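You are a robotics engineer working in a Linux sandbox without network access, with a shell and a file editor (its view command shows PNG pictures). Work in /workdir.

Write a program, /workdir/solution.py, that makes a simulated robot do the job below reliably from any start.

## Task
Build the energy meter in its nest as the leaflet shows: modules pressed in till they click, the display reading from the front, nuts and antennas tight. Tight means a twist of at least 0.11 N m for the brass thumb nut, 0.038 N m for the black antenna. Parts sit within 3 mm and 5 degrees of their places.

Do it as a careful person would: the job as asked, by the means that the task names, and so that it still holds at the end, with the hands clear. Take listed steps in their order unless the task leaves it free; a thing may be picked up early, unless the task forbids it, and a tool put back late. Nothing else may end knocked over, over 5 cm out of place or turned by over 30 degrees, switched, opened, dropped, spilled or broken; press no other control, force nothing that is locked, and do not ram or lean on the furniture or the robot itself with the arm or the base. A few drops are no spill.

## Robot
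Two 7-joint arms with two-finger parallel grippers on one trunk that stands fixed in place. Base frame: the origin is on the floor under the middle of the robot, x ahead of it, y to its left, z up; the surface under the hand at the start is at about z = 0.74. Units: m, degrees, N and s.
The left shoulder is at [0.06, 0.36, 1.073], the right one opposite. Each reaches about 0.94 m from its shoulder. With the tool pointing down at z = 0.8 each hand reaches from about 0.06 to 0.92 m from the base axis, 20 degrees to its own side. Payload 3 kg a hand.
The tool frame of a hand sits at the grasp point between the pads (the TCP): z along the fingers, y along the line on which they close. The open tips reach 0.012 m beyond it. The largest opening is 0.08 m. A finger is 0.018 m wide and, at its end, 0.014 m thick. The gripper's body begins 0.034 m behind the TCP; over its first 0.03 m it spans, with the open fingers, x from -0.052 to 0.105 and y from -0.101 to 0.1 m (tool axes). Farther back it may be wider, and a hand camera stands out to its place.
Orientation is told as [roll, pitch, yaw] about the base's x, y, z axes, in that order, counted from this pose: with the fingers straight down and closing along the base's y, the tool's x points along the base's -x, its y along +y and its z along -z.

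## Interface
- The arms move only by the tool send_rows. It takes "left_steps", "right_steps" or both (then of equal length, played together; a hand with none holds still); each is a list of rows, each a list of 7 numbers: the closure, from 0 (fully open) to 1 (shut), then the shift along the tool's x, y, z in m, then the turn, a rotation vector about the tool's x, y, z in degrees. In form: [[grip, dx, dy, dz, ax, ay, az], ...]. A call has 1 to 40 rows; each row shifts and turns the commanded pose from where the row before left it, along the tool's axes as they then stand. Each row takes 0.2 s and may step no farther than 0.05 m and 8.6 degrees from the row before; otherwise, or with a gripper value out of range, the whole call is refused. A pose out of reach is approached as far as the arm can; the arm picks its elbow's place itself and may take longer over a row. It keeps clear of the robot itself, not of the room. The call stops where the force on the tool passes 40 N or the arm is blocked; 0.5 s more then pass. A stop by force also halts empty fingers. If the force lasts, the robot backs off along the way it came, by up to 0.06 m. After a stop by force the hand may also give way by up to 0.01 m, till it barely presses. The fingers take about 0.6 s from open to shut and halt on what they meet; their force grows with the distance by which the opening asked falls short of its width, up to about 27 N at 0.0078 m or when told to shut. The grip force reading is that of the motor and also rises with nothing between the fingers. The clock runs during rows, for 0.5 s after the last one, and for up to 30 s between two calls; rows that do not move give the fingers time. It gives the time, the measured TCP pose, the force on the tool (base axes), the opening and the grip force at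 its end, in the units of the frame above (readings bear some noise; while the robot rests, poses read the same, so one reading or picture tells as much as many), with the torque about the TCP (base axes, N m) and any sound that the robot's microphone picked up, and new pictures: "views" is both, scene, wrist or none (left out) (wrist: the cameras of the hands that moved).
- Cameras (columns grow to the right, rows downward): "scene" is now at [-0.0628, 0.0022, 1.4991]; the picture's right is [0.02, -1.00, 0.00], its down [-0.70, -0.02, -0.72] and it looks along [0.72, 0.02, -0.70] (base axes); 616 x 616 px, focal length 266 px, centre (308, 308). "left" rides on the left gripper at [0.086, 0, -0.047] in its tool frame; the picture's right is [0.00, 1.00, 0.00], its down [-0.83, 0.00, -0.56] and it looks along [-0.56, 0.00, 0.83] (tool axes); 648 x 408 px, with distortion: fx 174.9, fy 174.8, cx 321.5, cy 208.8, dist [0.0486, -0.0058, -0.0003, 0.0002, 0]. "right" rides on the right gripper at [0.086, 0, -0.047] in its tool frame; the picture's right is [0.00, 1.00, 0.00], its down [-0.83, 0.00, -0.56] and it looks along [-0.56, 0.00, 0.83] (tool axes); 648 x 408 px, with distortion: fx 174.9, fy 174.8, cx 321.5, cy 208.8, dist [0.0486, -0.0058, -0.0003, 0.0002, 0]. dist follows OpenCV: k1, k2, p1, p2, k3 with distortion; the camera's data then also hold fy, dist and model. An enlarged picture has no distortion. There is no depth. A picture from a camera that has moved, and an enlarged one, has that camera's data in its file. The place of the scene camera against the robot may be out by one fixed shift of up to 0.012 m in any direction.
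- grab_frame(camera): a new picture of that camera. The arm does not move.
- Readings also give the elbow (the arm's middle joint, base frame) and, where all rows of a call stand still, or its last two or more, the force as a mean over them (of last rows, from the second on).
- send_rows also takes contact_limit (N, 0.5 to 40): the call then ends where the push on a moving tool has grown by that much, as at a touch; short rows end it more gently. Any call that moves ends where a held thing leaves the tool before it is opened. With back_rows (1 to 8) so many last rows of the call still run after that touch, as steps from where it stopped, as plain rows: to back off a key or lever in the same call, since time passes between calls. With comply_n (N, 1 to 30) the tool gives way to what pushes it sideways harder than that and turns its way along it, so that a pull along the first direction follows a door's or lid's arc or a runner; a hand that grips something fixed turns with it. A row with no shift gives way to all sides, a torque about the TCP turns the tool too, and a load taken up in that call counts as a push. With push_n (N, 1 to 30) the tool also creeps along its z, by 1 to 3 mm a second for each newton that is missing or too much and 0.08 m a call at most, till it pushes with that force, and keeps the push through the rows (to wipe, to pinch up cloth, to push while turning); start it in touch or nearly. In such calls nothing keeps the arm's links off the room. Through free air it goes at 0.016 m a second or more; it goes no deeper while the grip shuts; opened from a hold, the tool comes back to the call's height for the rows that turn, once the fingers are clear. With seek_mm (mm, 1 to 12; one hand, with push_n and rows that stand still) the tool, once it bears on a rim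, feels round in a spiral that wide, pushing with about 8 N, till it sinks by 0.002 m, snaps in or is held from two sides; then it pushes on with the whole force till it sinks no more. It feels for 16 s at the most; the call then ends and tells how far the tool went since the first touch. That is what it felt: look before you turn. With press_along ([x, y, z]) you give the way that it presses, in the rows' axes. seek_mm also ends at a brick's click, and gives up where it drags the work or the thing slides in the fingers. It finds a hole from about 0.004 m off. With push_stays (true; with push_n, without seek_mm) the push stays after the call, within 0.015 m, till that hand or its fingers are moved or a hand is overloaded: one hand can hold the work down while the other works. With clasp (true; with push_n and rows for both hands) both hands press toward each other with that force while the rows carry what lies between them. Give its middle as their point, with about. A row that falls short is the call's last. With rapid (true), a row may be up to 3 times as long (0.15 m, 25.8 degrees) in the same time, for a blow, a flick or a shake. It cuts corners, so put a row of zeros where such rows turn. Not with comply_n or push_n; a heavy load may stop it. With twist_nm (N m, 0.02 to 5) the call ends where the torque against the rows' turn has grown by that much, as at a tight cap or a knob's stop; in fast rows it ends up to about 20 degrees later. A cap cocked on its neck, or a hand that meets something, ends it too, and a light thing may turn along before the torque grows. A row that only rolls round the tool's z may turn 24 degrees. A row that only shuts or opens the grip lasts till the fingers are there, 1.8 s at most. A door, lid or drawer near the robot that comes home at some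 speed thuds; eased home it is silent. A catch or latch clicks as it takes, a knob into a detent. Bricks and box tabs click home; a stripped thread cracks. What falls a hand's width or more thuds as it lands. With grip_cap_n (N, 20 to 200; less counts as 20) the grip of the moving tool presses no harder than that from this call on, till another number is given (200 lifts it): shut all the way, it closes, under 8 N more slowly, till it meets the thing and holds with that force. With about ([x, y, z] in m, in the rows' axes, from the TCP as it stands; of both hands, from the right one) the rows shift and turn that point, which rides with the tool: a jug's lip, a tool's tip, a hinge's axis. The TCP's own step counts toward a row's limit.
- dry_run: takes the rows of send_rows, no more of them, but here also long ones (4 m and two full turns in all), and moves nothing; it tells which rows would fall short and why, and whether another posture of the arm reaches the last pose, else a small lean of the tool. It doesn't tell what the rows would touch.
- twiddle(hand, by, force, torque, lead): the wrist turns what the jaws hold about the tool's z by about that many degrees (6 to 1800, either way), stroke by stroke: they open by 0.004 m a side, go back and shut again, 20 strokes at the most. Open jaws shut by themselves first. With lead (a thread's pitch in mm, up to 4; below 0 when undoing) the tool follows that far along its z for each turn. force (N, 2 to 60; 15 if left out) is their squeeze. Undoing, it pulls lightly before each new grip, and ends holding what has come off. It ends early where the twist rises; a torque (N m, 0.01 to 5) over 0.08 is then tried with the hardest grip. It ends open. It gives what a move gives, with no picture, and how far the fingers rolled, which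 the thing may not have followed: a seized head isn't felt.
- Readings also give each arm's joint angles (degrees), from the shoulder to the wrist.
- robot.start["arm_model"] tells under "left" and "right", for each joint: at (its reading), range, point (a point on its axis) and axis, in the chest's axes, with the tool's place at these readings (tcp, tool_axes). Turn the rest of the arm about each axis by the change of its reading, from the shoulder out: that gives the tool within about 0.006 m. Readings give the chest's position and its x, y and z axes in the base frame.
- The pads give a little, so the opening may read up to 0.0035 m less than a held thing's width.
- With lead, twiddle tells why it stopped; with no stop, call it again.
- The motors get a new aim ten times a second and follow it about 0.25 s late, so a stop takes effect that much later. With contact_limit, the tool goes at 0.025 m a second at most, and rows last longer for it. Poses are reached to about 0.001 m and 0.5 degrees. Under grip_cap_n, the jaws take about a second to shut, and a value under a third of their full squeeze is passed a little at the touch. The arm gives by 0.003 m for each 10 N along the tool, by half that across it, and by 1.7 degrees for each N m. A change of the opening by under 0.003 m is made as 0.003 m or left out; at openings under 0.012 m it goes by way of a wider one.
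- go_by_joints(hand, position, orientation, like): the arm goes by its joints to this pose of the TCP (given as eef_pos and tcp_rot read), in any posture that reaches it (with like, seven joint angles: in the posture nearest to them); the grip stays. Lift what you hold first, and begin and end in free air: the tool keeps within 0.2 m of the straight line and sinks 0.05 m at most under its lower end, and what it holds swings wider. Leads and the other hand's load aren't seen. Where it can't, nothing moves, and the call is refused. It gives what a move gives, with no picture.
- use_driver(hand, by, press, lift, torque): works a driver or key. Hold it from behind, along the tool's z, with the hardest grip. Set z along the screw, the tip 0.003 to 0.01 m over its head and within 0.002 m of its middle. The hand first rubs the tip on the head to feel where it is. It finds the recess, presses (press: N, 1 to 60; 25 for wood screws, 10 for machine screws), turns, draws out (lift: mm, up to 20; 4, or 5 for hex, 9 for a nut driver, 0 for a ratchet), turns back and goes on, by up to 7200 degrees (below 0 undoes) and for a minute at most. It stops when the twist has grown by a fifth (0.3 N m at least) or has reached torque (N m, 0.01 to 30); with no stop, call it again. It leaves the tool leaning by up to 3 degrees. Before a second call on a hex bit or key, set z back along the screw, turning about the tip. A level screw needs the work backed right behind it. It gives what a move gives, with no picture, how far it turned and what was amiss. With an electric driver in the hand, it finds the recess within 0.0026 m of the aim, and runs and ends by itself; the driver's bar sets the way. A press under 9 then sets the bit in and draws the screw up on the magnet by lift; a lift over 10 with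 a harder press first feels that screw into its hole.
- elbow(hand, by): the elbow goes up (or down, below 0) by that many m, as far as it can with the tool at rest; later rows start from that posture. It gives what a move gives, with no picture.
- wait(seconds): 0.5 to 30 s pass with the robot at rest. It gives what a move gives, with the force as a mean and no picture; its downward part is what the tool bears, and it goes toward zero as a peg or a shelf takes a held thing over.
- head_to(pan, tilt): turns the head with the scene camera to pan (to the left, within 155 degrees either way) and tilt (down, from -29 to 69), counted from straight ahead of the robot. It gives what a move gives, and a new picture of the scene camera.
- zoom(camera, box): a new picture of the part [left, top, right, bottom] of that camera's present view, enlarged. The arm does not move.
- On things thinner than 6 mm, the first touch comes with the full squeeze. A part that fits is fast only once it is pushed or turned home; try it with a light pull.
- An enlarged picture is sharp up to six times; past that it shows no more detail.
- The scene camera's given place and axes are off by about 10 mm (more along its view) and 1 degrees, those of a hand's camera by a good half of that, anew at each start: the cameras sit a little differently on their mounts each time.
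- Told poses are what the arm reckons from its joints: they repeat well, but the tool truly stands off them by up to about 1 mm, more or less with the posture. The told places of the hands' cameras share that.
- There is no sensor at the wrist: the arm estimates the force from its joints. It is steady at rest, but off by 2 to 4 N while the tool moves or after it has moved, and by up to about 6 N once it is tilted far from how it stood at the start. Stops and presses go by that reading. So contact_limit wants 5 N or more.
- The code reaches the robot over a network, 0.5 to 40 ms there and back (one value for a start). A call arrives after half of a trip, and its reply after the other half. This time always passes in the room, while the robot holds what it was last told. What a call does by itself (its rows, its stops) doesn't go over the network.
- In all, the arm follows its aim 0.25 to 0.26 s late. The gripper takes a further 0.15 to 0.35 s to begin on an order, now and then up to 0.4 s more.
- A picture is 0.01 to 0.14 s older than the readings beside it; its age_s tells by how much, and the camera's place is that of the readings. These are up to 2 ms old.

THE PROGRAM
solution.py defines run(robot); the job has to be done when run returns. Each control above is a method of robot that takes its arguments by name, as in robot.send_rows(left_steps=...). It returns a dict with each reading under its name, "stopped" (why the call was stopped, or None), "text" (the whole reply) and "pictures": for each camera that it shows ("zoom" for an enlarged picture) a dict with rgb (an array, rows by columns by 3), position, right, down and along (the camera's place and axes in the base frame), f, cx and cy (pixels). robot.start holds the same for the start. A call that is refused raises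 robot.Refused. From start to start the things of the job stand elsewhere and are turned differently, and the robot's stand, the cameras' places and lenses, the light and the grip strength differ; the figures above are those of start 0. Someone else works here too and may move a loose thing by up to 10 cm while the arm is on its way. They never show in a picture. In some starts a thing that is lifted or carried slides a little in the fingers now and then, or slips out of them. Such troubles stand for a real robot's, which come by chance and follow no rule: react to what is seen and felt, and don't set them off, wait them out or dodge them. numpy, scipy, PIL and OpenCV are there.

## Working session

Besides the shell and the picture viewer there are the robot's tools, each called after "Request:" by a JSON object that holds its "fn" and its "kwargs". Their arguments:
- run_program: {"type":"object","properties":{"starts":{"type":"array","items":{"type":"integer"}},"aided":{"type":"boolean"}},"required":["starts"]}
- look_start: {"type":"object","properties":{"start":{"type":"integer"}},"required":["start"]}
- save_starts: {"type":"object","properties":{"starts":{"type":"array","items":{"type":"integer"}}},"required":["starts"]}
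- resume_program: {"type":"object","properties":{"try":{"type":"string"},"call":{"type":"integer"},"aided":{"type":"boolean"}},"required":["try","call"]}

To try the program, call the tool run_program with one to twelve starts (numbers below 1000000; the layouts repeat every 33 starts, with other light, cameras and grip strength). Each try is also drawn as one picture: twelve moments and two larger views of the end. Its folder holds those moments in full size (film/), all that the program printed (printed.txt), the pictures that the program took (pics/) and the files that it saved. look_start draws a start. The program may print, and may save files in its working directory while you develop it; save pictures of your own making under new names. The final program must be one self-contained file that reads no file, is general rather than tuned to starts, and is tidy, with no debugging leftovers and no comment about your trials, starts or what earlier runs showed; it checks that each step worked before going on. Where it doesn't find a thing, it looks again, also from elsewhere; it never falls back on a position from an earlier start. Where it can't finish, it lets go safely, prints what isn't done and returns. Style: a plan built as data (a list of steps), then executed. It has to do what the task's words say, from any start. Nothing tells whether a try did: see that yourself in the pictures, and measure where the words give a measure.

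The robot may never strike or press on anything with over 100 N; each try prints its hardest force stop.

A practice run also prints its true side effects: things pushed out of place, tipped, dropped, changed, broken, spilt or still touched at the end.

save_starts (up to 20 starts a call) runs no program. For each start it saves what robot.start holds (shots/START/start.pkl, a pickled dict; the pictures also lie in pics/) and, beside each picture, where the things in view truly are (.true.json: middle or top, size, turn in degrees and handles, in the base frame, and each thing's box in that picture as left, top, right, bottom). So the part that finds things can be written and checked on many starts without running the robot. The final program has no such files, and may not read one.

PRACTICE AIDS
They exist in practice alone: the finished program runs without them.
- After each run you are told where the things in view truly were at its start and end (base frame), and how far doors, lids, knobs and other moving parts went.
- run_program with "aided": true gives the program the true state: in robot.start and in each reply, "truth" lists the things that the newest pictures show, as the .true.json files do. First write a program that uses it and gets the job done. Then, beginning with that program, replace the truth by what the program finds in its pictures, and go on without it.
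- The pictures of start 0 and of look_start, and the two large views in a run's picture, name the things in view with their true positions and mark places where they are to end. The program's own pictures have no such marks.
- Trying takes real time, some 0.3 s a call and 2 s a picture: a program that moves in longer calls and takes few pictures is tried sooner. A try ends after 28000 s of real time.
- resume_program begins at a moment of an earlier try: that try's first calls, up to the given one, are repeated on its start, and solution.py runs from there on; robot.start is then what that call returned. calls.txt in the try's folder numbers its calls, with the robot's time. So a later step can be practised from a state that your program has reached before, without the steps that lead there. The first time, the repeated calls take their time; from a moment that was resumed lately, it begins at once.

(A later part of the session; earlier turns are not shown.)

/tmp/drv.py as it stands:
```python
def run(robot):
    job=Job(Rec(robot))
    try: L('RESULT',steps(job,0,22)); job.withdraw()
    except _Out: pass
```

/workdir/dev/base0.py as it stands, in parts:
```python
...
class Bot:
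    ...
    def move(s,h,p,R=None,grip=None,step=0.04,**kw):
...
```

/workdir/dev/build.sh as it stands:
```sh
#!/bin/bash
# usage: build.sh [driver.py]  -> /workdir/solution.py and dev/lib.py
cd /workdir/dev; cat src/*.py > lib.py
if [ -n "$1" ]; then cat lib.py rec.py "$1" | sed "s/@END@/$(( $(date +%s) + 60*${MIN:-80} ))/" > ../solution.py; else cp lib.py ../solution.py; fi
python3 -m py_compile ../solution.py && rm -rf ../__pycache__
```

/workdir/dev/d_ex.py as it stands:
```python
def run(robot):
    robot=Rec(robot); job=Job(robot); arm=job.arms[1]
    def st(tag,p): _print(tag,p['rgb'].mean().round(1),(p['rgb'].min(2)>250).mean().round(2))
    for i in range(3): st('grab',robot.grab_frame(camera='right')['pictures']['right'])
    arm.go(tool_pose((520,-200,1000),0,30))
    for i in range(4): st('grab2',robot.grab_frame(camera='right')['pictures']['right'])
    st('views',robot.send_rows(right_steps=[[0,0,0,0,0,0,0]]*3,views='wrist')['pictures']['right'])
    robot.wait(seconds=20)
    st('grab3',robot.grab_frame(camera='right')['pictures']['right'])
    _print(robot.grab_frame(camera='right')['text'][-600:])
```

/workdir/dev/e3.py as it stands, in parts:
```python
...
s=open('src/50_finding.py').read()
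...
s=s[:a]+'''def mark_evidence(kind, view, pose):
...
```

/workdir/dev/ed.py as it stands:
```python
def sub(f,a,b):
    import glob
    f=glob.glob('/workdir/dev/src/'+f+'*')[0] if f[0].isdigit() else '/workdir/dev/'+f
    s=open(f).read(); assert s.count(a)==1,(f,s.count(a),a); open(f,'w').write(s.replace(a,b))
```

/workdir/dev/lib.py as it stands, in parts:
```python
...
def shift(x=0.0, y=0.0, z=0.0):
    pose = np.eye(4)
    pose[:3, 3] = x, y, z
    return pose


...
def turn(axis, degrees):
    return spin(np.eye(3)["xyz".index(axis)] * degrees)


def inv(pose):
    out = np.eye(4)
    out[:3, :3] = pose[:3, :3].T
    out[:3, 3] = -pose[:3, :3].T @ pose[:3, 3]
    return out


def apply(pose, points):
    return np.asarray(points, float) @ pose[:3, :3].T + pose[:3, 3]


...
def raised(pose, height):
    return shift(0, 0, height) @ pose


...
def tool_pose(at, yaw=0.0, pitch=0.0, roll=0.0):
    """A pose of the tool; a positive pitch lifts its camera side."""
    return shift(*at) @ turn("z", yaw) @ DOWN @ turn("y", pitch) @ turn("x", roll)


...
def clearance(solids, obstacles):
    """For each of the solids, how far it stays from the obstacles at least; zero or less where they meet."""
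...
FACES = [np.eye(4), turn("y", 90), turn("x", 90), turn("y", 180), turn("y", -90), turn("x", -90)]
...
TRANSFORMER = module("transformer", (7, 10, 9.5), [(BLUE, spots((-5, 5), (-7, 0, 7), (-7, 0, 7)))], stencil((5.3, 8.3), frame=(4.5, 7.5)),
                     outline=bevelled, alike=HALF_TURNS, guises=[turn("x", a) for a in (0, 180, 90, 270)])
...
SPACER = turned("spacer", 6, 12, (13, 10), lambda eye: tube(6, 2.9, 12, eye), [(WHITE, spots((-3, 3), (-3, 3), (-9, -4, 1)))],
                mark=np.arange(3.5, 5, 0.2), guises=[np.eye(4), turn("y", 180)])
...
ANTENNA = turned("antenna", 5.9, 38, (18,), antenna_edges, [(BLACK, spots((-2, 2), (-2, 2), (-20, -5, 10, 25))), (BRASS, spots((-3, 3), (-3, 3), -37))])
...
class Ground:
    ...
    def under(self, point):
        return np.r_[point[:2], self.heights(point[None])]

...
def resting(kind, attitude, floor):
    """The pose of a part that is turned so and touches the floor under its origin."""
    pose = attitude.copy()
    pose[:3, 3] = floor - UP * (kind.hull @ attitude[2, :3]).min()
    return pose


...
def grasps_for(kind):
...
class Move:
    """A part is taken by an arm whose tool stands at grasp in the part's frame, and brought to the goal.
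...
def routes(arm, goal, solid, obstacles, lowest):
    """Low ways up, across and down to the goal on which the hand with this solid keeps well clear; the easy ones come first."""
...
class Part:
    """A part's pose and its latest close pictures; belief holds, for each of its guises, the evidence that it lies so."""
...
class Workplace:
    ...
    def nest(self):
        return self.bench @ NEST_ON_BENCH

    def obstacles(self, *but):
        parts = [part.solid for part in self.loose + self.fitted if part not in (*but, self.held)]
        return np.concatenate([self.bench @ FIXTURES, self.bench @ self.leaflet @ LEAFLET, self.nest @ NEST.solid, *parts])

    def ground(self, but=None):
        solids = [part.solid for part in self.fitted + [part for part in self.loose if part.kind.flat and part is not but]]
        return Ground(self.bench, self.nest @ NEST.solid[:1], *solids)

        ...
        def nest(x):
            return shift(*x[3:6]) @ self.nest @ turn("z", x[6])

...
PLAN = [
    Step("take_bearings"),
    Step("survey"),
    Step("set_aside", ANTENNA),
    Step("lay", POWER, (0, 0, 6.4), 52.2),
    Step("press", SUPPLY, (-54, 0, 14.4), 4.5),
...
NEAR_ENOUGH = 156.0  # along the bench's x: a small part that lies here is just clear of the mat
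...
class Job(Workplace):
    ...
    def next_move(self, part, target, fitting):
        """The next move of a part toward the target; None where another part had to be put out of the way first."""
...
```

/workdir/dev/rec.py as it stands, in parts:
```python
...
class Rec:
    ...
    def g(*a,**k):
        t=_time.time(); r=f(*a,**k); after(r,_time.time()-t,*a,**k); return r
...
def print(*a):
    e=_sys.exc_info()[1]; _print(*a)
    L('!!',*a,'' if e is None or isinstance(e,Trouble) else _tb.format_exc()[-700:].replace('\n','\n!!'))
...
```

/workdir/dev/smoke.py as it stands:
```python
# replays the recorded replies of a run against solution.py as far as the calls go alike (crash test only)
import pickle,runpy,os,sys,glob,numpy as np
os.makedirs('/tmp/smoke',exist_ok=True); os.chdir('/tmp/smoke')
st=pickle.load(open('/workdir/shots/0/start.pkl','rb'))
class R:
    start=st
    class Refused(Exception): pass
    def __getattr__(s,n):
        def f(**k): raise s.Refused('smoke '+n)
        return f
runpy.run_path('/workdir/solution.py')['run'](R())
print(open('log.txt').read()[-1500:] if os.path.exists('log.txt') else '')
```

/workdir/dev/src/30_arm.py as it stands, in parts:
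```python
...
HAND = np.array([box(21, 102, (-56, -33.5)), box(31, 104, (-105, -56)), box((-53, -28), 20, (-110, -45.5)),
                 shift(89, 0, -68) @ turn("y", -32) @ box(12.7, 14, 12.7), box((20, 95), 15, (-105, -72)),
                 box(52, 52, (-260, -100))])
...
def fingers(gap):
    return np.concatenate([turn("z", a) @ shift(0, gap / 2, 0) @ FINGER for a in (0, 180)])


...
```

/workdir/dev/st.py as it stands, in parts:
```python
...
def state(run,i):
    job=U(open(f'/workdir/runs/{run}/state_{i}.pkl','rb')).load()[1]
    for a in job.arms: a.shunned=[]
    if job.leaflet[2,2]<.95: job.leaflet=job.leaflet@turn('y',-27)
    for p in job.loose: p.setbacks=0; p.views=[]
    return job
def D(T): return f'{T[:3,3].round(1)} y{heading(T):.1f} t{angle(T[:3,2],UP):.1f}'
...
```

```bash
cd /workdir/dev; cat > /tmp/e.py <<'E'
from ed import sub
sub('60',"leans=range(-40, 41, 10))","leans=(*kind.leans, 34, -34, 40, -40))")
sub('80','''        far = apply(inv(self.bench), part.pose[:3, 3])[0] > NEAR_ENOUGH + 25 and not part.kind.flat and part.kind is not ANTENNA
''','''        small = not part.kind.flat and part.kind is not ANTENNA
        far = small and apply(inv(self.bench), part.pose[:3, 3])[0] > NEAR_ENOUGH + 25
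''')
sub('80',"        if far:\n","        if far or small and self.attempt > 1:\n")
sub('80',"length = min(apply(inv(self.bench), floor)[0] - NEAR_ENOUGH, 70) + 4","length = np.clip(apply(inv(self.bench), floor)[0] - NEAR_ENOUGH, 25, 70) + 4")
sub('80','"""Draw a part that lies out of reach nearer, with the foot of an antenna."""','"""Draw a part that no hand gets at nearer, with the foot of an antenna."""')
E
./p /tmp/e.py; ./build.sh d_ex.py
cat > t_feas.py <<'E'
import sys,time
from st import *
cv2.setNumThreads(1)
rng=np.random.default_rng(int(sys.argv[1])); N=int(sys.argv[2])
job=state('025_start27',3); rods=[p for p in job.loose if p.kind is ANTENNA]; B0=job.bench
class Did(Exception): pass
def did(w):
    def f(*a): raise Did(w)
    return f
job.put_aside=did('aside'); job.attempt=2
def fetch(rod,target,f): job.move=Move(job.arms[1],grasps_for(ANTENNA).poses[0],12,target,True,1); job.held=rod
def travel(arm,goal): raise Did('rake' if list(routes(arm,goal,np.concatenate([HAND,fingers(12),inv(job.move.grasp)@ANTENNA.solid]),job.obstacles(),0)) else 'noroute')
job.fetch=fetch; job.travel=travel; job.check_hold=lambda:0; job.arms[1].settle=lambda:0; job.choose=lambda k:rods[0]
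job.arms[1].aim=tool_pose((450,-200,900))
zones={'bin':lambda:(rng.uniform(-140,200),rng.uniform(-371,-358)),'strip':lambda:(rng.uniform(148,162),rng.uniform(-220,120)),'corr':lambda:(rng.uniform(145,270),rng.uniform(-360,-215))}
res={}
for i in range(N):
    job.held=None
    job.bench=shift(rng.choice([645,695]),rng.choice([-60,-10,40,90,140]),740); job.leaflet=shift(176,rng.uniform(-10,45),0)
    z=rng.choice(list(zones)); kind=(TRANSFORMER,TRANSFORMER,SPACER)[rng.integers(3)]
    rest=FACES[rng.choice([1,1,1,4,2,0,3])] if kind is TRANSFORMER else FACES[rng.choice([0,0,0,1])]
    job.loose=[]; g=job.ground(); p=apply(job.bench,(*zones[z](),0))
    pose=resting(kind,turn('z',rng.uniform(0,360))@rest,g.under(p))
    if clearance((raised(pose,0.3)@kind.solid)[None],job.obstacles())[0]<0: continue
    part=Part(kind,pose); job.loose=[part]; t=time.time()
    step=[s for s in PLAN if s.kind is kind][0]
    try: m=job.next_move(part,job.nest@shift(*step.at),True); r='rough' if m.rough else 'ok' if m.cost<7 else 'dear'
    except Did as e: r=str(e)
    except Trouble as e: r='FAIL'
    res.setdefault((z,kind.name),{}).setdefault(r,0); res[z,kind.name][r]+=1
    if r in('FAIL','noroute'): print(r,z,kind.name,job.bench[:2,3],'leaflet %.0f'%job.leaflet[1,3],D(inv(job.bench)@pose),'%.0fs'%(time.time()-t),flush=True)
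for k in sorted(res): print(str(k[0]),k[1],res[k])
E
(timeout 560 ./p t_feas.py 1 130 > /tmp/f1.txt 2>&1 &  timeout 560 ./p t_feas.py 2 130 > /tmp/f2.txt 2>&1; wait); grep -v "Warn\|yaw, pitch" /tmp/f1.txt /tmp/f2.txt -h
```

```text
FAIL corr transformer [645. -60.] leaflet 5 [ 267.6 -220.6    7. ] y-99.1 t90.0 1s
FAIL corr transformer [695. 140.] leaflet 14 [ 226.5 -222.8    7. ] y-70.4 t90.0 1s
bin spacer {'rough': 6, 'ok': 9}
bin transformer {'rough': 15, 'ok': 6, 'dear': 2}
corr spacer {'ok': 9, 'rough': 3, 'rake': 5}
corr transformer {'FAIL': 2, 'rough': 12, 'rake': 7, 'ok': 9, 'dear': 1}
strip spacer {'ok': 18}
strip transformer {'ok': 15, 'rough': 7, 'dear': 2}
FAIL corr transformer [695. -60.] leaflet -9 [ 227.1 -232.1    7. ] y157.9 t90.0 1s
FAIL corr spacer [695. 140.] leaflet 31 [ 253. -292.   12.] y-67.9 t0.0 1s
bin spacer {'ok': 7, 'rake': 1, 'rough': 2}
bin transformer {'rough': 22, 'ok': 11, 'dear': 2}
corr spacer {'ok': 11, 'rake': 8, 'rough': 2, 'FAIL': 1}
corr transformer {'ok': 11, 'rake': 4, 'rough': 6, 'FAIL': 1, 'dear': 1}
strip spacer {'ok': 9, 'rough': 2}
strip transformer {'rough': 6, 'ok': 15, 'dear': 3}
```

```bash
cd /workdir/dev; ls; wc -l src/*; cat build.sh all.sh; cat d_all.py; cat rec.py
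```

```text
all.sh
ba.py
ba0.pkl
ba2.py
ba_tmp.pkl
base0.py
build.sh
calls.py
d_all.py
d_cal.py
d_collect.py
d_el.py
d_ex.py
d_exp.py
d_first.py
d_mix.py
d_reach.py
d_res.py
dv.py
e1.py
e2.py
e3.py
ed.py
ef.py
fq.pkl
geo.py
jn.py
lay.py
lg
lib.py
lq
m1.py
m2.py
m3.py
m4.py
m5.py
m6.py
m7.py
m8.py
m9.py
mont.py
ov.py
p
rec.py
res.sh
smoke.py
src
src_023
src_024
src_025
st.py
t_aside.py
t_bf.py
t_bias.py
t_cal.py
t_cal2.py
t_catch.py
t_close.py
t_col.py
t_cor.py
t_cv.py
t_dist.py
t_el.py
t_ex.py
t_feas.py
t_flip.py
t_free.py
t_hn.py
t_hold.py
t_j.py
t_lf.py
t_loc.py
t_locb.py
t_mark.py
t_mk.py
t_pair.py
t_pair2.py
t_pl.py
t_pl2.py
t_plan.py
t_prof.py
t_ref.py
t_rk.py
t_sh.py
t_slip.py
t_slips.py
t_sp.py
t_survey.py
t_sv.py
t_sv2.py
t_sw.py
t_sz.py
t_sz2.py
t_time.py
t_tri.py
t_truth.py
t_w.py
   105 src/10_frames.py
    52 src/15_solids.py
   261 src/20_pictures.py
   278 src/30_arm.py
   173 src/40_parts.py
    75 src/45_bench.py
   256 src/50_finding.py
   189 src/60_planning.py
   293 src/70_workplace.py
   431 src/80_job.py
  2113 total
#!/bin/bash
# usage: build.sh [driver.py]  -> /workdir/solution.py and dev/lib.py
cd /workdir/dev; cat src/*.py > lib.py
if [ -n "$1" ]; then cat lib.py rec.py "$1" | sed "s/@END@/$(( $(date +%s) + 60*${MIN:-80} ))/" > ../solution.py; else cp lib.py ../solution.py; fi
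python3 -m py_compile ../solution.py && rm -rf ../__pycache__
#!/bin/bash
# all.sh J MIN [driver]: whole tries up to step J that end MIN minutes from now
cd /workdir/dev; sed "s/@J@/$1/" ${3:-d_all.py} > /tmp/drv.py; MIN=$2 ./build.sh /tmp/drv.py; timeout 40 python3 smoke.py 2>&1 | grep -v '^!!\| !! \|smoke' | tail -5; date
def run(robot):
    job=Job(Rec(robot))
    try: L('RESULT',steps(job,0,@J@)); job.withdraw()
    except _Out: pass


# ---- dev recorder
import pickle as _pk, sys as _sys, time as _time, traceback as _tb, os as _os, functools as _ft
np.set_printoptions(precision=2,suppress=True,linewidth=200)
_log=open('log.txt','w',buffering=1); _t0=_time.time(); _R=[None]
_print=print
def L(*a): _print('%4d %4.0fs'%(_R[0].n if _R[0] else 0,_time.time()-_t0),*a,file=_log)
def D(T): return f'{T[:3,3].round(1)} y{heading(T):.1f} t{angle(T[:3,2],UP):.1f}'
def DT(T): return f'{T[:3,3].round(1)} {tool_angles(T).round(1)}'
_LIMIT=@END@; _ts=[_time.time()]
class _Out(BaseException): pass
class Rec:
    def __init__(s,robot):
        s._r=robot; s.start=robot.start; s.Refused=robot.Refused; s.n=0; s.f=open('calls.pkl','wb'); s.k=0; _R[0]=s
        _pk.dump(('start',{},s._slim(robot.start)),s.f)
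    def _slim(s,r):
        r=dict(r); r['pictures']={k:{a:b for a,b in p.items() if a!='rgb'} for k,p in (r.get('pictures') or {}).items()}; return r
    def __getattr__(s,name):
        def call(**kw):
            s.n+=1
            if _time.time()>_LIMIT or _time.time()-_ts[0]>1800: L('!! TIME'); raise _Out()
            r=getattr(s._r,name)(**kw); _pk.dump((name,kw,s._slim(r)),s.f); s.f.flush()
            h=kw.get('hand') or ('left' if 'left_steps' in kw else 'right' if 'right_steps' in kw else None)
            odd=[l for l in r['text'].split('\n') if l and not l.startswith(('clock','left_','right_','left joints','right joints','chest','head pan','truth'))]
            opts={k:v for k,v in kw.items() if not k.endswith('_steps')}
            if name=='dry_run':
                if 'short' in r['text']: L('   . dry',r['text'][:230])
            elif name=='elbow': L('   . elbow',h,r[h+'_joint angles'])
            elif name!='zoom' and h and (odd or opts and opts!={'contact_limit':9} or r['stopped']):
                L('   .',name,opts,np.array(r[h+'_eef_pos'])*1000,'F',r[h+'_contact_force'],'gap %.1f'%(r[h+'_finger_gap']*1000),'|'.join(odd).replace('the force on the tool changed by as much as was asked','touch').split('; the commanded')[0][:500])
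            elif name=='wait' and odd: L('   . wait','|'.join(odd)[:300])
            return r
        return call
def keep(name,view,**more):
    d={k:v for k,v in vars(view).items() if k in ('pose','f','centre','screen','tool')}
    d['rgb']=cv2.imencode('.jpg',np.clip(view.rgb*200,0,255).round().astype(np.uint8),[1,97,cv2.IMWRITE_JPEG_SAMPLING_FACTOR,0x111111])[1]; d['white']=200; d.update(more); _pk.dump(d,open(name+'.view','wb'))
def _nm(v):
    if not hasattr(v,'name'): v.name='v%04d'%_R[0].n; _R[0].k+=1; v.name+='' if not _os.path.exists(v.name+'.view') else '_%d'%_R[0].k; keep(v.name,v)
    return v.name
_fits=open('fits.pkl','wb')
def _rec(tag,kind,views,pose,**more):
    _pk.dump(dict(tag=tag,kind=kind,views=[_nm(v) for v in views],pose=pose,n=_R[0].n,screens=[v.screen.astype('f4') for v in views],**more),_fits); _fits.flush()
def _wrap(owner,name,after):
    f=owner[name] if isinstance(owner,dict) else getattr(owner,name)
    @_ft.wraps(f)
    def g(*a,**k):
        t=_time.time(); r=f(*a,**k); after(r,_time.time()-t,*a,**k); return r
    if isinstance(owner,dict): owner[name]=g
    else: setattr(owner,name,g)
_G=globals(); _KINDS={k:v for k,v in _G.items() if isinstance(v,Kind)}; _KINDS['PLATED']=MARKED[TRANSFORMER]
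_se=seen_edges
def seen_edges(edges):
    f=_se(edges); f.kind=([n for n,k in _KINDS.items() if k.edges is edges]+['BENCH'])[0]; return f
def _kn(kind): return [n for n,k in _KINDS.items() if k is kind][0]
def _fp(r,t,views,edges_in,prior,*a,**k):
    who=_sys._getframe(2).f_code.co_name
    if who in ('locate','refine','fitted','<genexpr>'): return
    kind=getattr(edges_in,'kind',None); ax=k.get('axes',a[2] if len(a)>2 else np.eye(4))
    L('  fit',who,kind,'%.2f'%r.share,D(r.pose),'moved',(r.pose-prior)[:3,3]@ax[:3,:3],rotvec(r.pose@inv(prior))@ax[:3,:3]); _rec(who,kind,views,r.pose,prior=prior,share=r.share)
_wrap(_G,'fit_pose',_fp)
_wrap(_G,'locate',lambda r,t,kind,view,ground,place,reach: (L('  locate',kind.name,'%.2f'%r.share,D(r.pose),'off',r.pose[:3,3]-place),_rec('locate',_kn(kind),[view],r.pose,place=place,bench=ground.bench,share=r.share)))
_wrap(_G,'refine',lambda r,t,kind,view,pose: (L('  '+_sys._getframe(2).f_code.co_name[:8].replace('look_aga','refine'),kind.name,'%.2f'%r.share,D(r.pose),'moved',(r.pose-pose)[:3,3]),_rec('refine',_kn(kind),[view],r.pose,prior=pose,share=r.share)))
_wrap(_G,'detect',lambda r,t,kind,view,ground,*a: (L('  detect',kind.name,'%.0fs'%t,' '.join('%.2f'%f.share for f in r[:STOCK[kind]+2])),[_rec('detect',_kn(kind),[view],f.pose,bench=ground.bench,share=f.share) for f in r[:STOCK[kind]]]))
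_wrap(_G,'plan_move',lambda m,t,*a: L('  plan %.0fs'%t,m.arm.name,DT(a[2]@m.grasp),'>',DT(m.goal@m.grasp),'w',m.width,'last',m.last,'cost %.1f'%m.cost))
_wrap(Part,'read_mark',lambda r,t,p,*v: p.kind.mark is not None and L('  mark',p.belief))
_wrap(_G,'triangulate',lambda r,t,kind,views,pose: (L('  TRI',kind.name,len(views),'%.2f'%r.share,D(r.pose),'moved',(r.pose-pose)[:3,3],'%.0fs'%t),_rec('tri',_kn(kind),views,r.pose,prior=pose,share=r.share)))
class _P(_pk.Pickler):
    def persistent_id(s,o): return _kn(o) if isinstance(o,Kind) else 'robot' if isinstance(o,Rec) else None
class _U(_pk.Unpickler):
    def persistent_load(s,i): return _R[0] if i=='robot' else _KINDS[i]
    def find_class(s,m,n): return _G[n] if n in ('Job','Arm','Camera','Part','Move') else super().find_class(m,n)
def _plain(o):
    if isinstance(o,(Job,Arm,Camera,Part,Move)): return o
def snap(job,tag):
    import types
    mod=_sys.modules.setdefault(__name__,types.ModuleType(__name__))
    for n in ('Job','Arm','Camera','Part','Move'): setattr(mod,n,_G[n])
    for c in [job.head]+[a.camera for a in job.arms]: c.lens={k:v for k,v in c.lens.items() if k!='rgb'}
    for p in job.loose+job.fitted: p.views=[]
    for a in job.arms: a.reply=_R[0]._slim(a.reply)
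    with open(f'state_{tag}.pkl','wb') as f: _P(f).dump((_R[0].n,job))
    L('SNAP',tag,'call',_R[0].n,'rss',__import__('resource').getrusage(0).ru_maxrss//1024,'cpu %.0f'%_time.process_time())
def unsnap(path):
    n,job=_U(open(path,'rb')).load(); _R[0].n=n
    for p in job.loose+job.fitted: p.setbacks=0; p.views=[]
    for a in job.arms: a.read(_R[0].start); a.aim=a.pose.copy(); a.shunned=[]; a.straighten()
    return job

_wrap(_G,'held_pose',lambda r,t,kind,v,q: (L('  hold',kind.name,'%.2f'%r.share,D(r.pose),'moved',(r.pose-q)[:3,3]@v.tool[:3,:3],rotvec(r.pose@inv(q))@v.tool[:3,:3]),_rec('hold',_kn(kind),[v],r.pose,prior=q,share=r.share)))
_wrap(_G,'plan_stroke',lambda r,t,arm,g,s,floor,stroke,ob: L('  STROKE',arm.name,DT(r),floor,stroke))
_wrap(_G,'plan_rough_move',lambda m,t,*a: L('  rough',*([m.arm.name,DT(a[2]@m.grasp),'cost %.1f'%m.cost] if m else [])))
_wrap(Job,'find_mat',lambda r,t,*a: L('  mat',D(r)))
_wrap(Job,'find_nest',lambda r,t,*a: L('  nest',D(r[1]),'%.2f'%heading(r[1]),'tool',DT(r[0])))
_wrap(Job,'true_up',lambda r,t,*a: L('  trued',D(r),'%.2f'%heading(r)))
_wrap(_G,'least_squares',lambda r,t,*a,**k: L('  lsq',r.x,r.fun[3:]))
_wrap(Job,'align',lambda h,t,job,*a: (setattr(job,'home',h),L('  home',DT(h))))
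_wrap(Arm,'push',lambda r,t,arm,*a,**k: L('  pushed',arm.pose[:3,3],arm.force,arm.clicked))
def print(*a):
    e=_sys.exc_info()[1]; _print(*a)
    L('!!',*a,'' if e is None or isinstance(e,Trouble) else _tb.format_exc()[-700:].replace('\n','\n!!'))
def steps(job,i0,i1):
    for i,step in list(enumerate(PLAN))[i0:i1]:
        snap(job,i); L('STEP',i,step); _ts[0]=_time.time()
        if not job.carry_out(step): L('!! GAVE UP',i); return False
    snap(job,min(i1,len(PLAN))); return True
# ---- forced drops
import random as _rnd
_chaos={'job':None,'when':lambda job:False}
_play=Arm.play
def _cplay(arm,poses,**o):
    job=_chaos['job']
    if job and job.held and arm is job.move.arm and not o and len(poses)>6 and arm.gap>3 and _chaos['when'](job):
        k=_rnd.randint(1,min(len(poses),38)-3); rows=arm.rows(poses[:k+3]); key=arm.name+'_steps'
        for row in rows[key][-3:]: row[0]=max(0.,1-(arm.gap+24)/80)
        L('  FORCED DROP',job.held.kind.name,DT(poses[k+1])); arm.read(arm.robot.send_rows(**rows))
        if not arm.reply['stopped']: arm.read(arm.robot.send_rows(**{key:[[rows[key][-1][0]]+6*[0.]]*3}))
        arm.read(arm.robot.send_rows(**{key:[[1.]+6*[0.]]*4})); arm.aim=arm.pose.copy(); arm.reply['stopped']='forced drop'
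        return arm.reply
    return _play(arm,poses,**o)
Arm.play=_cplay
_STARTS={0:(0.6337,0.217),1:(0.573,0.2665),2:(0.6663,0.1604),3:(0.5159,0.2024),4:(0.6534,0.1611),5:(0.5992,0.2106),6:(0.602,0.1874),7:(0.4847,0.2525),8:(0.4778,0.0849),9:(0.5661,0.2012),10:(0.5723,0.1833),11:(0.5516,0.1627),12:(0.5715,0.1259),13:(0.4815,0.0575),14:(0.5508,0.2697),15:(0.5257,0.1451),16:(0.627,0.1709),17:(0.6403,0.2524),18:(0.5977,0.2405),19:(0.4078,0.0486)}
def which(robot): return ([n for n,p in _STARTS.items() if np.allclose(robot.start['left_eef_pos'][:2],p,atol=0.0015)]+[None])[0]
def truths(job,name):
    r=job.head.robot.grab_frame(camera='scene')
    L('  TRUTH',[((np.array(x['centre'])*1000).round().tolist(),x['yaw'],x['tilt']) for x in r.get('truth') or [] if name in x['name']])
```

```bash
cd /workdir/dev; cat src/10_frames.py src/15_solids.py src/20_pictures.py
```

```text
import itertools
from dataclasses import dataclass, field, replace
from functools import cache, cached_property

import cv2
import numpy as np
from scipy import ndimage
from scipy.optimize import least_squares
from scipy.spatial.transform import Rotation


class Trouble(Exception):
    """A step did not go as planned; it may be tried again."""


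class Failure(Exception):
    """A step went wrong in a way that trying again would not mend."""


# ---------------------------------------------------------------- frames

def shift(x=0.0, y=0.0, z=0.0):
    pose = np.eye(4)
    pose[:3, 3] = x, y, z
    return pose


def spin(vector):
    """The turn about a rotation vector given in degrees."""
    pose = np.eye(4)
    pose[:3, :3] = cv2.Rodrigues(np.radians(np.asarray(vector, float)))[0]
    return pose


def turn(axis, degrees):
    return spin(np.eye(3)["xyz".index(axis)] * degrees)


def inv(pose):
    out = np.eye(4)
    out[:3, :3] = pose[:3, :3].T
    out[:3, 3] = -pose[:3, :3].T @ pose[:3, 3]
    return out


def apply(pose, points):
    return np.asarray(points, float) @ pose[:3, :3].T + pose[:3, 3]


def spots(x, y, z):
    """The points with all combinations of these coordinates."""
    return np.array(list(itertools.product(*(np.atleast_1d(v) for v in (x, y, z)))), float)


def raised(pose, height):
    return shift(0, 0, height) @ pose


def unit(vector):
    return vector / (np.sqrt((vector * vector).sum(-1, keepdims=True)) + 1e-12)


def wrap(degrees, period=360.0):
    return (degrees + period / 2) % period - period / 2


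def rotvec(pose):
    return np.degrees(Rotation.from_matrix(pose[:3, :3]).as_rotvec())


def apart(a, b):
    """Distance and angle between two poses."""
    return np.linalg.norm(a[:3, 3] - b[:3, 3]), np.linalg.norm(rotvec(inv(a) @ b))


def angle(u, v):
    return np.degrees(np.arccos(np.clip(unit(np.asarray(u, float)) @ unit(np.asarray(v, float)), -1, 1)))


def heading(pose):
    return np.degrees(np.arctan2(pose[1, 0], pose[0, 0]))


def nudged(pose, x, axes=np.eye(4)):
    """The pose shifted by x[:3] and turned about its origin by x[3:], both along the given axes."""
    out = spin(axes[:3, :3] @ x[3:6]) @ pose
    out[:3, 3] = pose[:3, 3] + axes[:3, :3] @ x[:3]
    return out


UP = np.array([0.0, 0.0, 1.0])
DOWN = np.diag([-1.0, 1.0, -1.0, 1.0])


def tool_pose(at, yaw=0.0, pitch=0.0, roll=0.0):
    """A pose of the tool; a positive pitch lifts its camera side."""
    return shift(*at) @ turn("z", yaw) @ DOWN @ turn("y", pitch) @ turn("x", roll)


def tool_angles(pose):
    """Yaw, pitch and roll as tool_pose takes them."""
    yaw, pitch, roll = Rotation.from_matrix(DOWN[:3, :3] @ pose[:3, :3]).as_euler("ZYX", degrees=True)
    return np.array([-yaw, pitch, roll])


# ---------------------------------------------------------------- solids
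# A box is a 4 x 4 matrix that maps the cube from -1 to 1 onto it; a solid is an array of boxes.

FAR = 30.0


def box(x, y, z):
    """A box from its three ranges; a single number stands for as much to either side."""
    low, high = np.array([r if np.ndim(r) else (-r, r) for r in (x, y, z)], float).T
    return shift(*(low + high) / 2) @ np.diag([*(high - low) / 2, 1])


def corners(solid):
    cube = np.array(list(itertools.product((-1, 1), (-1, 1), (-1, 1), (1,))))
    return (np.reshape(solid, (-1, 4, 4)) @ cube.T).transpose(0, 2, 1).reshape(-1, 4)[:, :3]


def clearance(solids, obstacles):
    """For each of the solids, how far it stays from the obstacles at least; zero or less where they meet."""
    if len(solids) > 1000:
        return np.concatenate([clearance(some, obstacles) for some in np.array_split(solids, 2)])
    reach, extent = np.abs(solids[..., :3, :3]).sum(-1), np.abs(obstacles[:, :3, :3]).sum(-1)
    low, high = (solids[..., :3, 3] - reach).min((0, 1), initial=np.inf), (solids[..., :3, 3] + reach).max((0, 1), initial=-np.inf)
    near = np.all((obstacles[:, :3, 3] + extent > low - FAR) & (obstacles[:, :3, 3] - extent < high + FAR), axis=1)
    obstacles, extent = obstacles[near], extent[near]
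    loose = (np.abs(solids[:, :, None, :3, 3] - obstacles[:, :3, 3]) - reach[:, :, None] - extent).max(-1)
    i, j, k = np.nonzero(loose < FAR)
    a, b = solids[i, j, :3], obstacles[k, :3]
    u, v = unit(a[..., :3].transpose(0, 2, 1)), unit(b[..., :3].transpose(0, 2, 1))
    axes = np.concatenate([u, v, unit(np.cross(u[:, :, None], v[:, None]).reshape(-1, 9, 3))], 1)
    gaps = np.abs(axes @ (a - b)[..., 3:])[..., 0] - np.abs(axes @ a[..., :3]).sum(-1) - np.abs(axes @ b[..., :3]).sum(-1)
    out = np.full(len(solids), FAR)
    np.minimum.at(out, i, gaps.max(1, initial=-FAR))
    return out


def free_room(places, obstacles):
    """How much room there is round each of some places on the table, up to five times FAR."""
    return sum(np.maximum(clearance(np.array([[shift(*place) @ box(half, half, (2, 40))] for place in places]), obstacles), 0)
               for half in FAR * np.arange(5) + 0.1)


def hidden(points, eye, solid):
    """Which of the points the solid hides from the eye."""
    into = np.linalg.inv(solid)[:, :3]
    start = (into @ np.r_[eye, 1])[:, :, None]
    way = into[..., :3] @ (points - eye).T + 1e-9
    a, b = (-1 - start) / way, (1 - start) / way
    enter, leave = np.minimum(a, b).max(1), np.maximum(a, b).min(1)
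    return ((enter < leave) & (enter < 1 - 1 / np.linalg.norm(points - eye, axis=1)) & (leave > 0)).any(0)


# ---------------------------------------------------------------- edges of shapes
# Edges are arrays of samples; each row holds a point and the edge's direction there.

def line(a, b, count=10, margin=0.1):
    a, b = np.asarray(a, float), np.asarray(b, float)
    out = np.empty((count, 6))
    out[:, :3] = a + (b - a) * (margin + (1 - 2 * margin) * np.arange(count)[:, None] / (count - 1))
    out[:, 3:] = unit(b - a)
    return out


def arc(centre, radius, count=16, middle=0.0, half=np.pi):
    a = middle + half * ((np.arange(count) + 0.5) * 2 / count - 1)
    cos, sin, zero = np.cos(a), np.sin(a), 0 * a
    return np.array([radius * cos, radius * sin, zero, -sin, cos, zero]).T + [*centre, 0, 0, 0]


def rim(centre, radius, eye, near, count=10, half=1.3):
    """The part of a level circle that lies toward the eye, or away from it."""
    toward = np.arctan2(eye[1] - centre[1], eye[0] - centre[0])
    return arc(centre, radius, count, toward + (0 if near else np.pi), half)


def flanks(centre, radius, low, high, eye, count=8):
    """The two outlines of an upright cylinder."""
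    toward = np.arctan2(eye[1] - centre[1], eye[0] - centre[0])
    distance = np.hypot(eye[0] - centre[0], eye[1] - centre[1])
    if distance < 2 * radius:
        return np.empty((0, 6))
    feet = [(centre[0] + radius * np.cos(a), centre[1] + radius * np.sin(a))
            for a in toward + np.arccos(radius / distance) * np.array([-1, 1])]
    return np.vstack([line((*foot, low), (*foot, high), count) for foot in feet])


def oblong(centre, half_x, half_y, count=10, margin=0.12):
    ends = np.asarray(centre, float) + np.array([[-1, -1, 0], [1, -1, 0], [1, 1, 0], [-1, 1, 0]]) * [half_x, half_y, 0]
    return np.vstack([line(ends[i - 1], ends[i], count, margin) for i in range(4)])


def walls(centre, half, low, high, eye, inside=False, count=8):
    """The outline of four upright walls, seen from outside them or through their opening."""
    out = []
    for axis, side in itertools.product((0, 1), (-1, 1)):
        facing = side * (eye[axis] - centre[axis]) > half[axis]
        middle = np.array([*centre, high if facing == inside else low], float)
        middle[axis] += side * half[axis]
        along = np.eye(3)[1 - axis] * half[1 - axis]
        out.append(line(middle - along, middle + along, count, 0.22))
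    return np.vstack(out)


def block(centre, half, eye, rounding=0.5, count=8):
    """The outline of a block with rounded edges, and more sparsely the edges within that outline."""
    out, eye, half = [np.empty((0, 6))], eye - centre, np.asarray(half, float)
    for k, s, t in itertools.product(range(3), (-1, 1), (-1, 1)):
        i, j = (k + 1) % 3, (k + 2) % 3
        u, v = s * eye[i] - half[i], t * eye[j] - half[j]
        if max(u, v) > 0:
            inner = min(u, v) > 0
            outward = unit(np.array([1.0, 1.0]) if inner else np.abs([v, u]))
            ends = np.zeros((2, 3))
            ends[:, [i, j]] = (half[[i, j]] - rounding * (1 - outward)) * [s, t]
            ends[:, k] = -half[k], half[k]
            out.append(line(*(ends + centre), count // 2 if inner else count, 0.16))
    return np.vstack(out)


def bevelled(half, eye, bevel=0.65, rounding=1.2):
    """The edges of a block about the origin whose upright edges are rounded and whose top and bottom are bevelled."""
    half, out = np.asarray(half, float), []
    for i, side, end in itertools.product((0, 1), (-1, 1), (-1, 1)):
        u, v = side * eye[i] - half[i], end * eye[2] - half[2]
        for (across, up), facing in (((bevel, 0), v), ((0, bevel), u)):
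            if max(facing, u + v) > 0:
                middle = np.eye(3)[i] * side * (half[i] - across) + UP * end * (half[2] - up)
                along = np.eye(3)[1 - i] * half[1 - i]
                out.append(line(middle - along, middle + along, 4 if min(facing, u + v) > 0 else 8, 0.2))
    for signs in spots((-1, 1), (-1, 1), 0):
        u, v, _ = signs * eye - half
        if u * v < 0:
            foot = signs * (half - rounding * (1 - unit(np.abs([v, u, 0]))))
            out.append(line(foot - UP * half[2], foot + UP * half[2], 8, 0.16))
    return np.vstack(out)


def tube(radius, bore, half, eye, rounding=0.3):
    """The edges of an upright tube about the origin."""
    out = [flanks((0, 0), radius, -half, half, eye)]
    for side in (-1, 1):
        end = (0, 0, side * (half - rounding / 2))
        if side * eye[2] > half + 0.2 * np.hypot(*eye[:2]):
            out += [arc(end, radius - rounding / 2, 20), arc((0, 0, side * half), bore, 14)]
        elif np.hypot(*eye[:2]) > 2 * radius:
            out.append(rim(end, radius - rounding / 2, eye, near=True))
    return np.vstack(out)


def lathed(barrels, rings, eye):
    """The edges in view of an upright turned shape: each barrel has a radius, a bottom and a top, each ring a radius and a height."""
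    edges = np.vstack([*(flanks((0, 0), radius, low, high, eye, int(2 + (high - low) / 2)) for radius, low, high in barrels),
                       *(arc((0, 0, z), radius, int(8 + 1.5 * radius)) for radius, z in rings)])
    x, y, z = (edges[:, None, :3] + unit(eye - edges[:, None, :3]) * np.array([1, 2, 4, 8, 14])[:, None]).T
    return edges[~np.any([(np.hypot(x, y) < radius - 0.3) & (z > low + 0.1) & (z < high - 0.1) for radius, low, high in barrels], axis=(0, 1))]


def placed(pose, edges):
    return np.hstack([apply(pose, edges[:, :3]), edges[:, 3:] @ pose[:3, :3].T])


# ---------------------------------------------------------------- pictures

DIRECTIONS = 8


@dataclass
class View:
    """A picture with its camera's pose, the solid that may hide things in it, and the tool's pose for a hand's camera."""
    rgb: np.ndarray
    pose: np.ndarray
    f: float
    centre: np.ndarray
    screen: np.ndarray = field(default_factory=lambda: np.empty((0, 4, 4)))
    tool: np.ndarray = None

    @property
    def eye(self):
        return self.pose[:3, 3]

    @cached_property
    def tones(self):
        return cv2.GaussianBlur(np.sqrt(self.rgb * 255), (0, 0), 0.8)

    @cached_property
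    def edge_maps(self):
        """For each direction, how clearly an edge runs across it at each pixel or right beside it, from 0 to 1."""
        dx, dy = (cv2.Sobel(self.tones, -1, *order, scale=1 / 8) for order in ((1, 0), (0, 1)))
        xx, xy, yy = (dx * dx).sum(2), (dx * dy).sum(2), (dy * dy).sum(2)
        energy = xx + yy + 1e-6
        strength = energy / (energy + 0.02 + 4 * np.median(energy))
        return np.array([cv2.GaussianBlur(strength * ((np.cos(a) ** 2 * xx + np.sin(2 * a) * xy + np.sin(a) ** 2 * yy) / energy) ** 4,
                                          (0, 0), 0.5) for a in np.arange(DIRECTIONS) * np.pi / DIRECTIONS], np.float32)

    def pixels(self, points):
        q = (np.asarray(points, float) - self.eye) @ self.pose[:3, :3]
        return self.centre + self.f * q[..., :2] / np.maximum(q[..., 2:], 1.0)

    def rays(self, pixels):
        flat = (np.asarray(pixels, float) - self.centre) / self.f
        return np.concatenate([flat, np.ones_like(flat[..., :1])], -1) @ self.pose[:3, :3].T

    def at_height(self, pixels, z):
        rays = self.rays(pixels)
        return self.eye + rays * ((z - self.eye[2]) / np.minimum(rays[..., 2], -1e-3))[..., None]

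    def shows(self, points):
        pixels = self.pixels(points)
        inside = np.all((pixels >= 3) & (pixels < np.array(self.rgb.shape[1::-1]) - 4), axis=-1)
        return inside & ~hidden(points, self.eye, self.screen)

    def scale(self, point):
        """Pixels for each millimetre at a point."""
        return self.f / max((point - self.eye) @ self.pose[:3, 2], 20.0)

    def aimed_at(self, point, half, grain):
        """The picture as a camera in the same place would take it of the point: half mm round it, grain mm to a pixel."""
        along = unit(point - self.eye)
        right = unit(np.cross(self.pose[:3, 1], along))
        pose = self.pose.copy()
        pose[:3, :3] = np.array([right, np.cross(along, right), along]).T
        size = int(half / grain)
        out = View(None, pose, np.linalg.norm(point - self.eye) / grain, np.full(2, float(size)), self.screen, self.tool)
        grid = np.stack(np.meshgrid(*2 * [np.arange(2 * size + 1)]), -1)
        shrink = self.scale(point) * grain
        rgb = cv2.GaussianBlur(self.rgb, (0, 0), 0.4 * shrink) if shrink > 2 else self.rgb
        out.rgb = sample(rgb, self.pixels(self.eye + 100 * out.rays(grid)))
        return out


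def sample(image, pixels):
    grid = np.asarray(pixels, np.float32)
    count = grid.size // 2
    rows = np.resize(grid, (count // 256 + 1, 256, 2))
    values = cv2.remap(image, rows, None, cv2.INTER_LINEAR, borderMode=cv2.BORDER_REPLICATE)
    return values.reshape(rows.size // 2, -1)[:count].reshape(grid.shape[:-1] + image.shape[2:])


def edge_normals(view, edges):
    pixels = view.pixels(edges[:, :3])
    along = unit(view.pixels(edges[:, :3] + 0.01 * edges[:, 3:]) - pixels)
    return pixels, along[:, ::-1] * [1, -1]


def direction_bins(normals):
    return np.rint(np.arctan2(normals[:, 1], normals[:, 0]) * DIRECTIONS / np.pi).astype(int) % DIRECTIONS


def edge_support(view, edges, poses, blur=3.0):
    """For each of the poses, how strongly the blurred picture's edges run along the edges if they are placed so."""
    tones, out = cv2.GaussianBlur(view.tones, (0, 0), blur), []
    for some in np.array_split(poses, len(poses) // 100 + 1):
        pixels, normals = edge_normals(view, np.vstack([placed(pose, edges) for pose in some]))
        slope = np.linalg.norm(sample(tones, pixels + blur * normals) - sample(tones, pixels - blur * normals), axis=1)
        out.append(np.minimum(slope, 3.0).reshape(len(some), -1).sum(1))
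    return np.concatenate(out)


def find_edges(tones, pixels, normals, reach):
    """How far along its normal each sample finds an edge in the picture, and whether it does."""
    steps = np.arange(-np.ceil(reach) - 1, np.ceil(reach) + 1.01, 0.5)
    across = pixels[:, None] + steps[None, :, None] * normals[:, None]
    beside = normals[:, None, ::-1] * [-1.5, 1.5]
    profile = sum(sample(tones, across + k * beside) for k in (-1, 0, 1)) / 3
    slope = np.linalg.norm(profile[:, 2:] - profile[:, :-2], axis=2)
    steps = steps[2:-2]
    peak = (slope[:, 1:-1] >= slope[:, 2:]) & (slope[:, 1:-1] > slope[:, :-2])
    score = peak * np.minimum(slope[:, 1:-1], 1.0 + 0.3 * slope[:, 1:-1]) * np.exp(-(steps / reach) ** 2)
    best, row = score.argmax(1), np.arange(len(score))
    a, b, c = (slope[row, best + k] for k in range(3))
    return steps[best] + 0.25 * (a - c) / np.minimum(a - 2 * b + c, -1e-6), score.max(1) > 0.1


@dataclass
class Fit:
    """A pose, and the share of its edges that the pictures bear out."""
    pose: np.ndarray
    share: float


def fit_pose(views, edges_in, prior, spread, reaches, axes=np.eye(4), start=None, play=0.001):
    """Fit a thing's pose so that its edges lie on the edges in the pictures.

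    edges_in(view, pose) gives the edges in the thing's own frame. spread says how far the pose may be from
    the prior, in mm and degrees along the axes; reaches says how far, in mm, each round looks for the edges;
    play says how far, in mm, each picture may show the thing off its true place.
    """
    spread, slips = np.r_[spread, np.full(3 * len(views), play)], np.zeros((len(views), 3))
    pose, frame = prior if start is None else start, axes[:3, :3]
    for reach in reaches:
        rows, looked = [], 0
        for view, slip, own in zip(views, slips, np.eye(len(views))):
            edges = placed(shift(*slip) @ pose, edges_in(view, pose))
            window = float(np.clip(reach * view.scale(edges[:, :3].mean(0)), 1.5, 30))
            edges = edges[view.shows(edges[:, :3])]
            points, (pixels, normals) = edges[:, :3], edge_normals(view, edges)
            offsets, found = find_edges(view.tones, pixels, normals, window)
            push = np.stack([((view.pixels(points + 1e-3 * e) - pixels) * normals).sum(1) / 1e-3 for e in np.eye(3)], 1)
            twist = np.radians(np.cross(points - pose[:3, 3], push))
            rows.append(np.c_[push @ frame, twist @ frame, np.kron(own, push), offsets, np.full(len(points), window)][found])
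            looked += len(points)
        rows, step = np.vstack(rows), np.zeros(len(spread))
        slope, miss, window = rows[:, :-2], rows[:, -2], rows[:, -1]
        off = np.r_[(pose[:3, 3] - prior[:3, 3]) @ frame, rotvec(pose @ inv(prior)) @ frame, slips.ravel()]
        for narrowing in np.geomspace(0.6, 0.25, 6):
            width = narrowing * window
            weight = 1 / (1 + ((miss - slope @ step) / width) ** 2) ** 2 / np.maximum(1.0, width) ** 2 / 4
            normal = slope.T @ (slope * weight[:, None]) + np.diag(spread ** -2)
            step = np.linalg.solve(normal, slope.T @ (weight * miss) - off / spread ** 2)
        pose, slips = nudged(pose, step, axes), slips + step[6:].reshape(-1, 3)
    return Fit(pose, np.sum(np.abs(miss - slope @ step) < 0.6 * window) / max(looked, 16))
```

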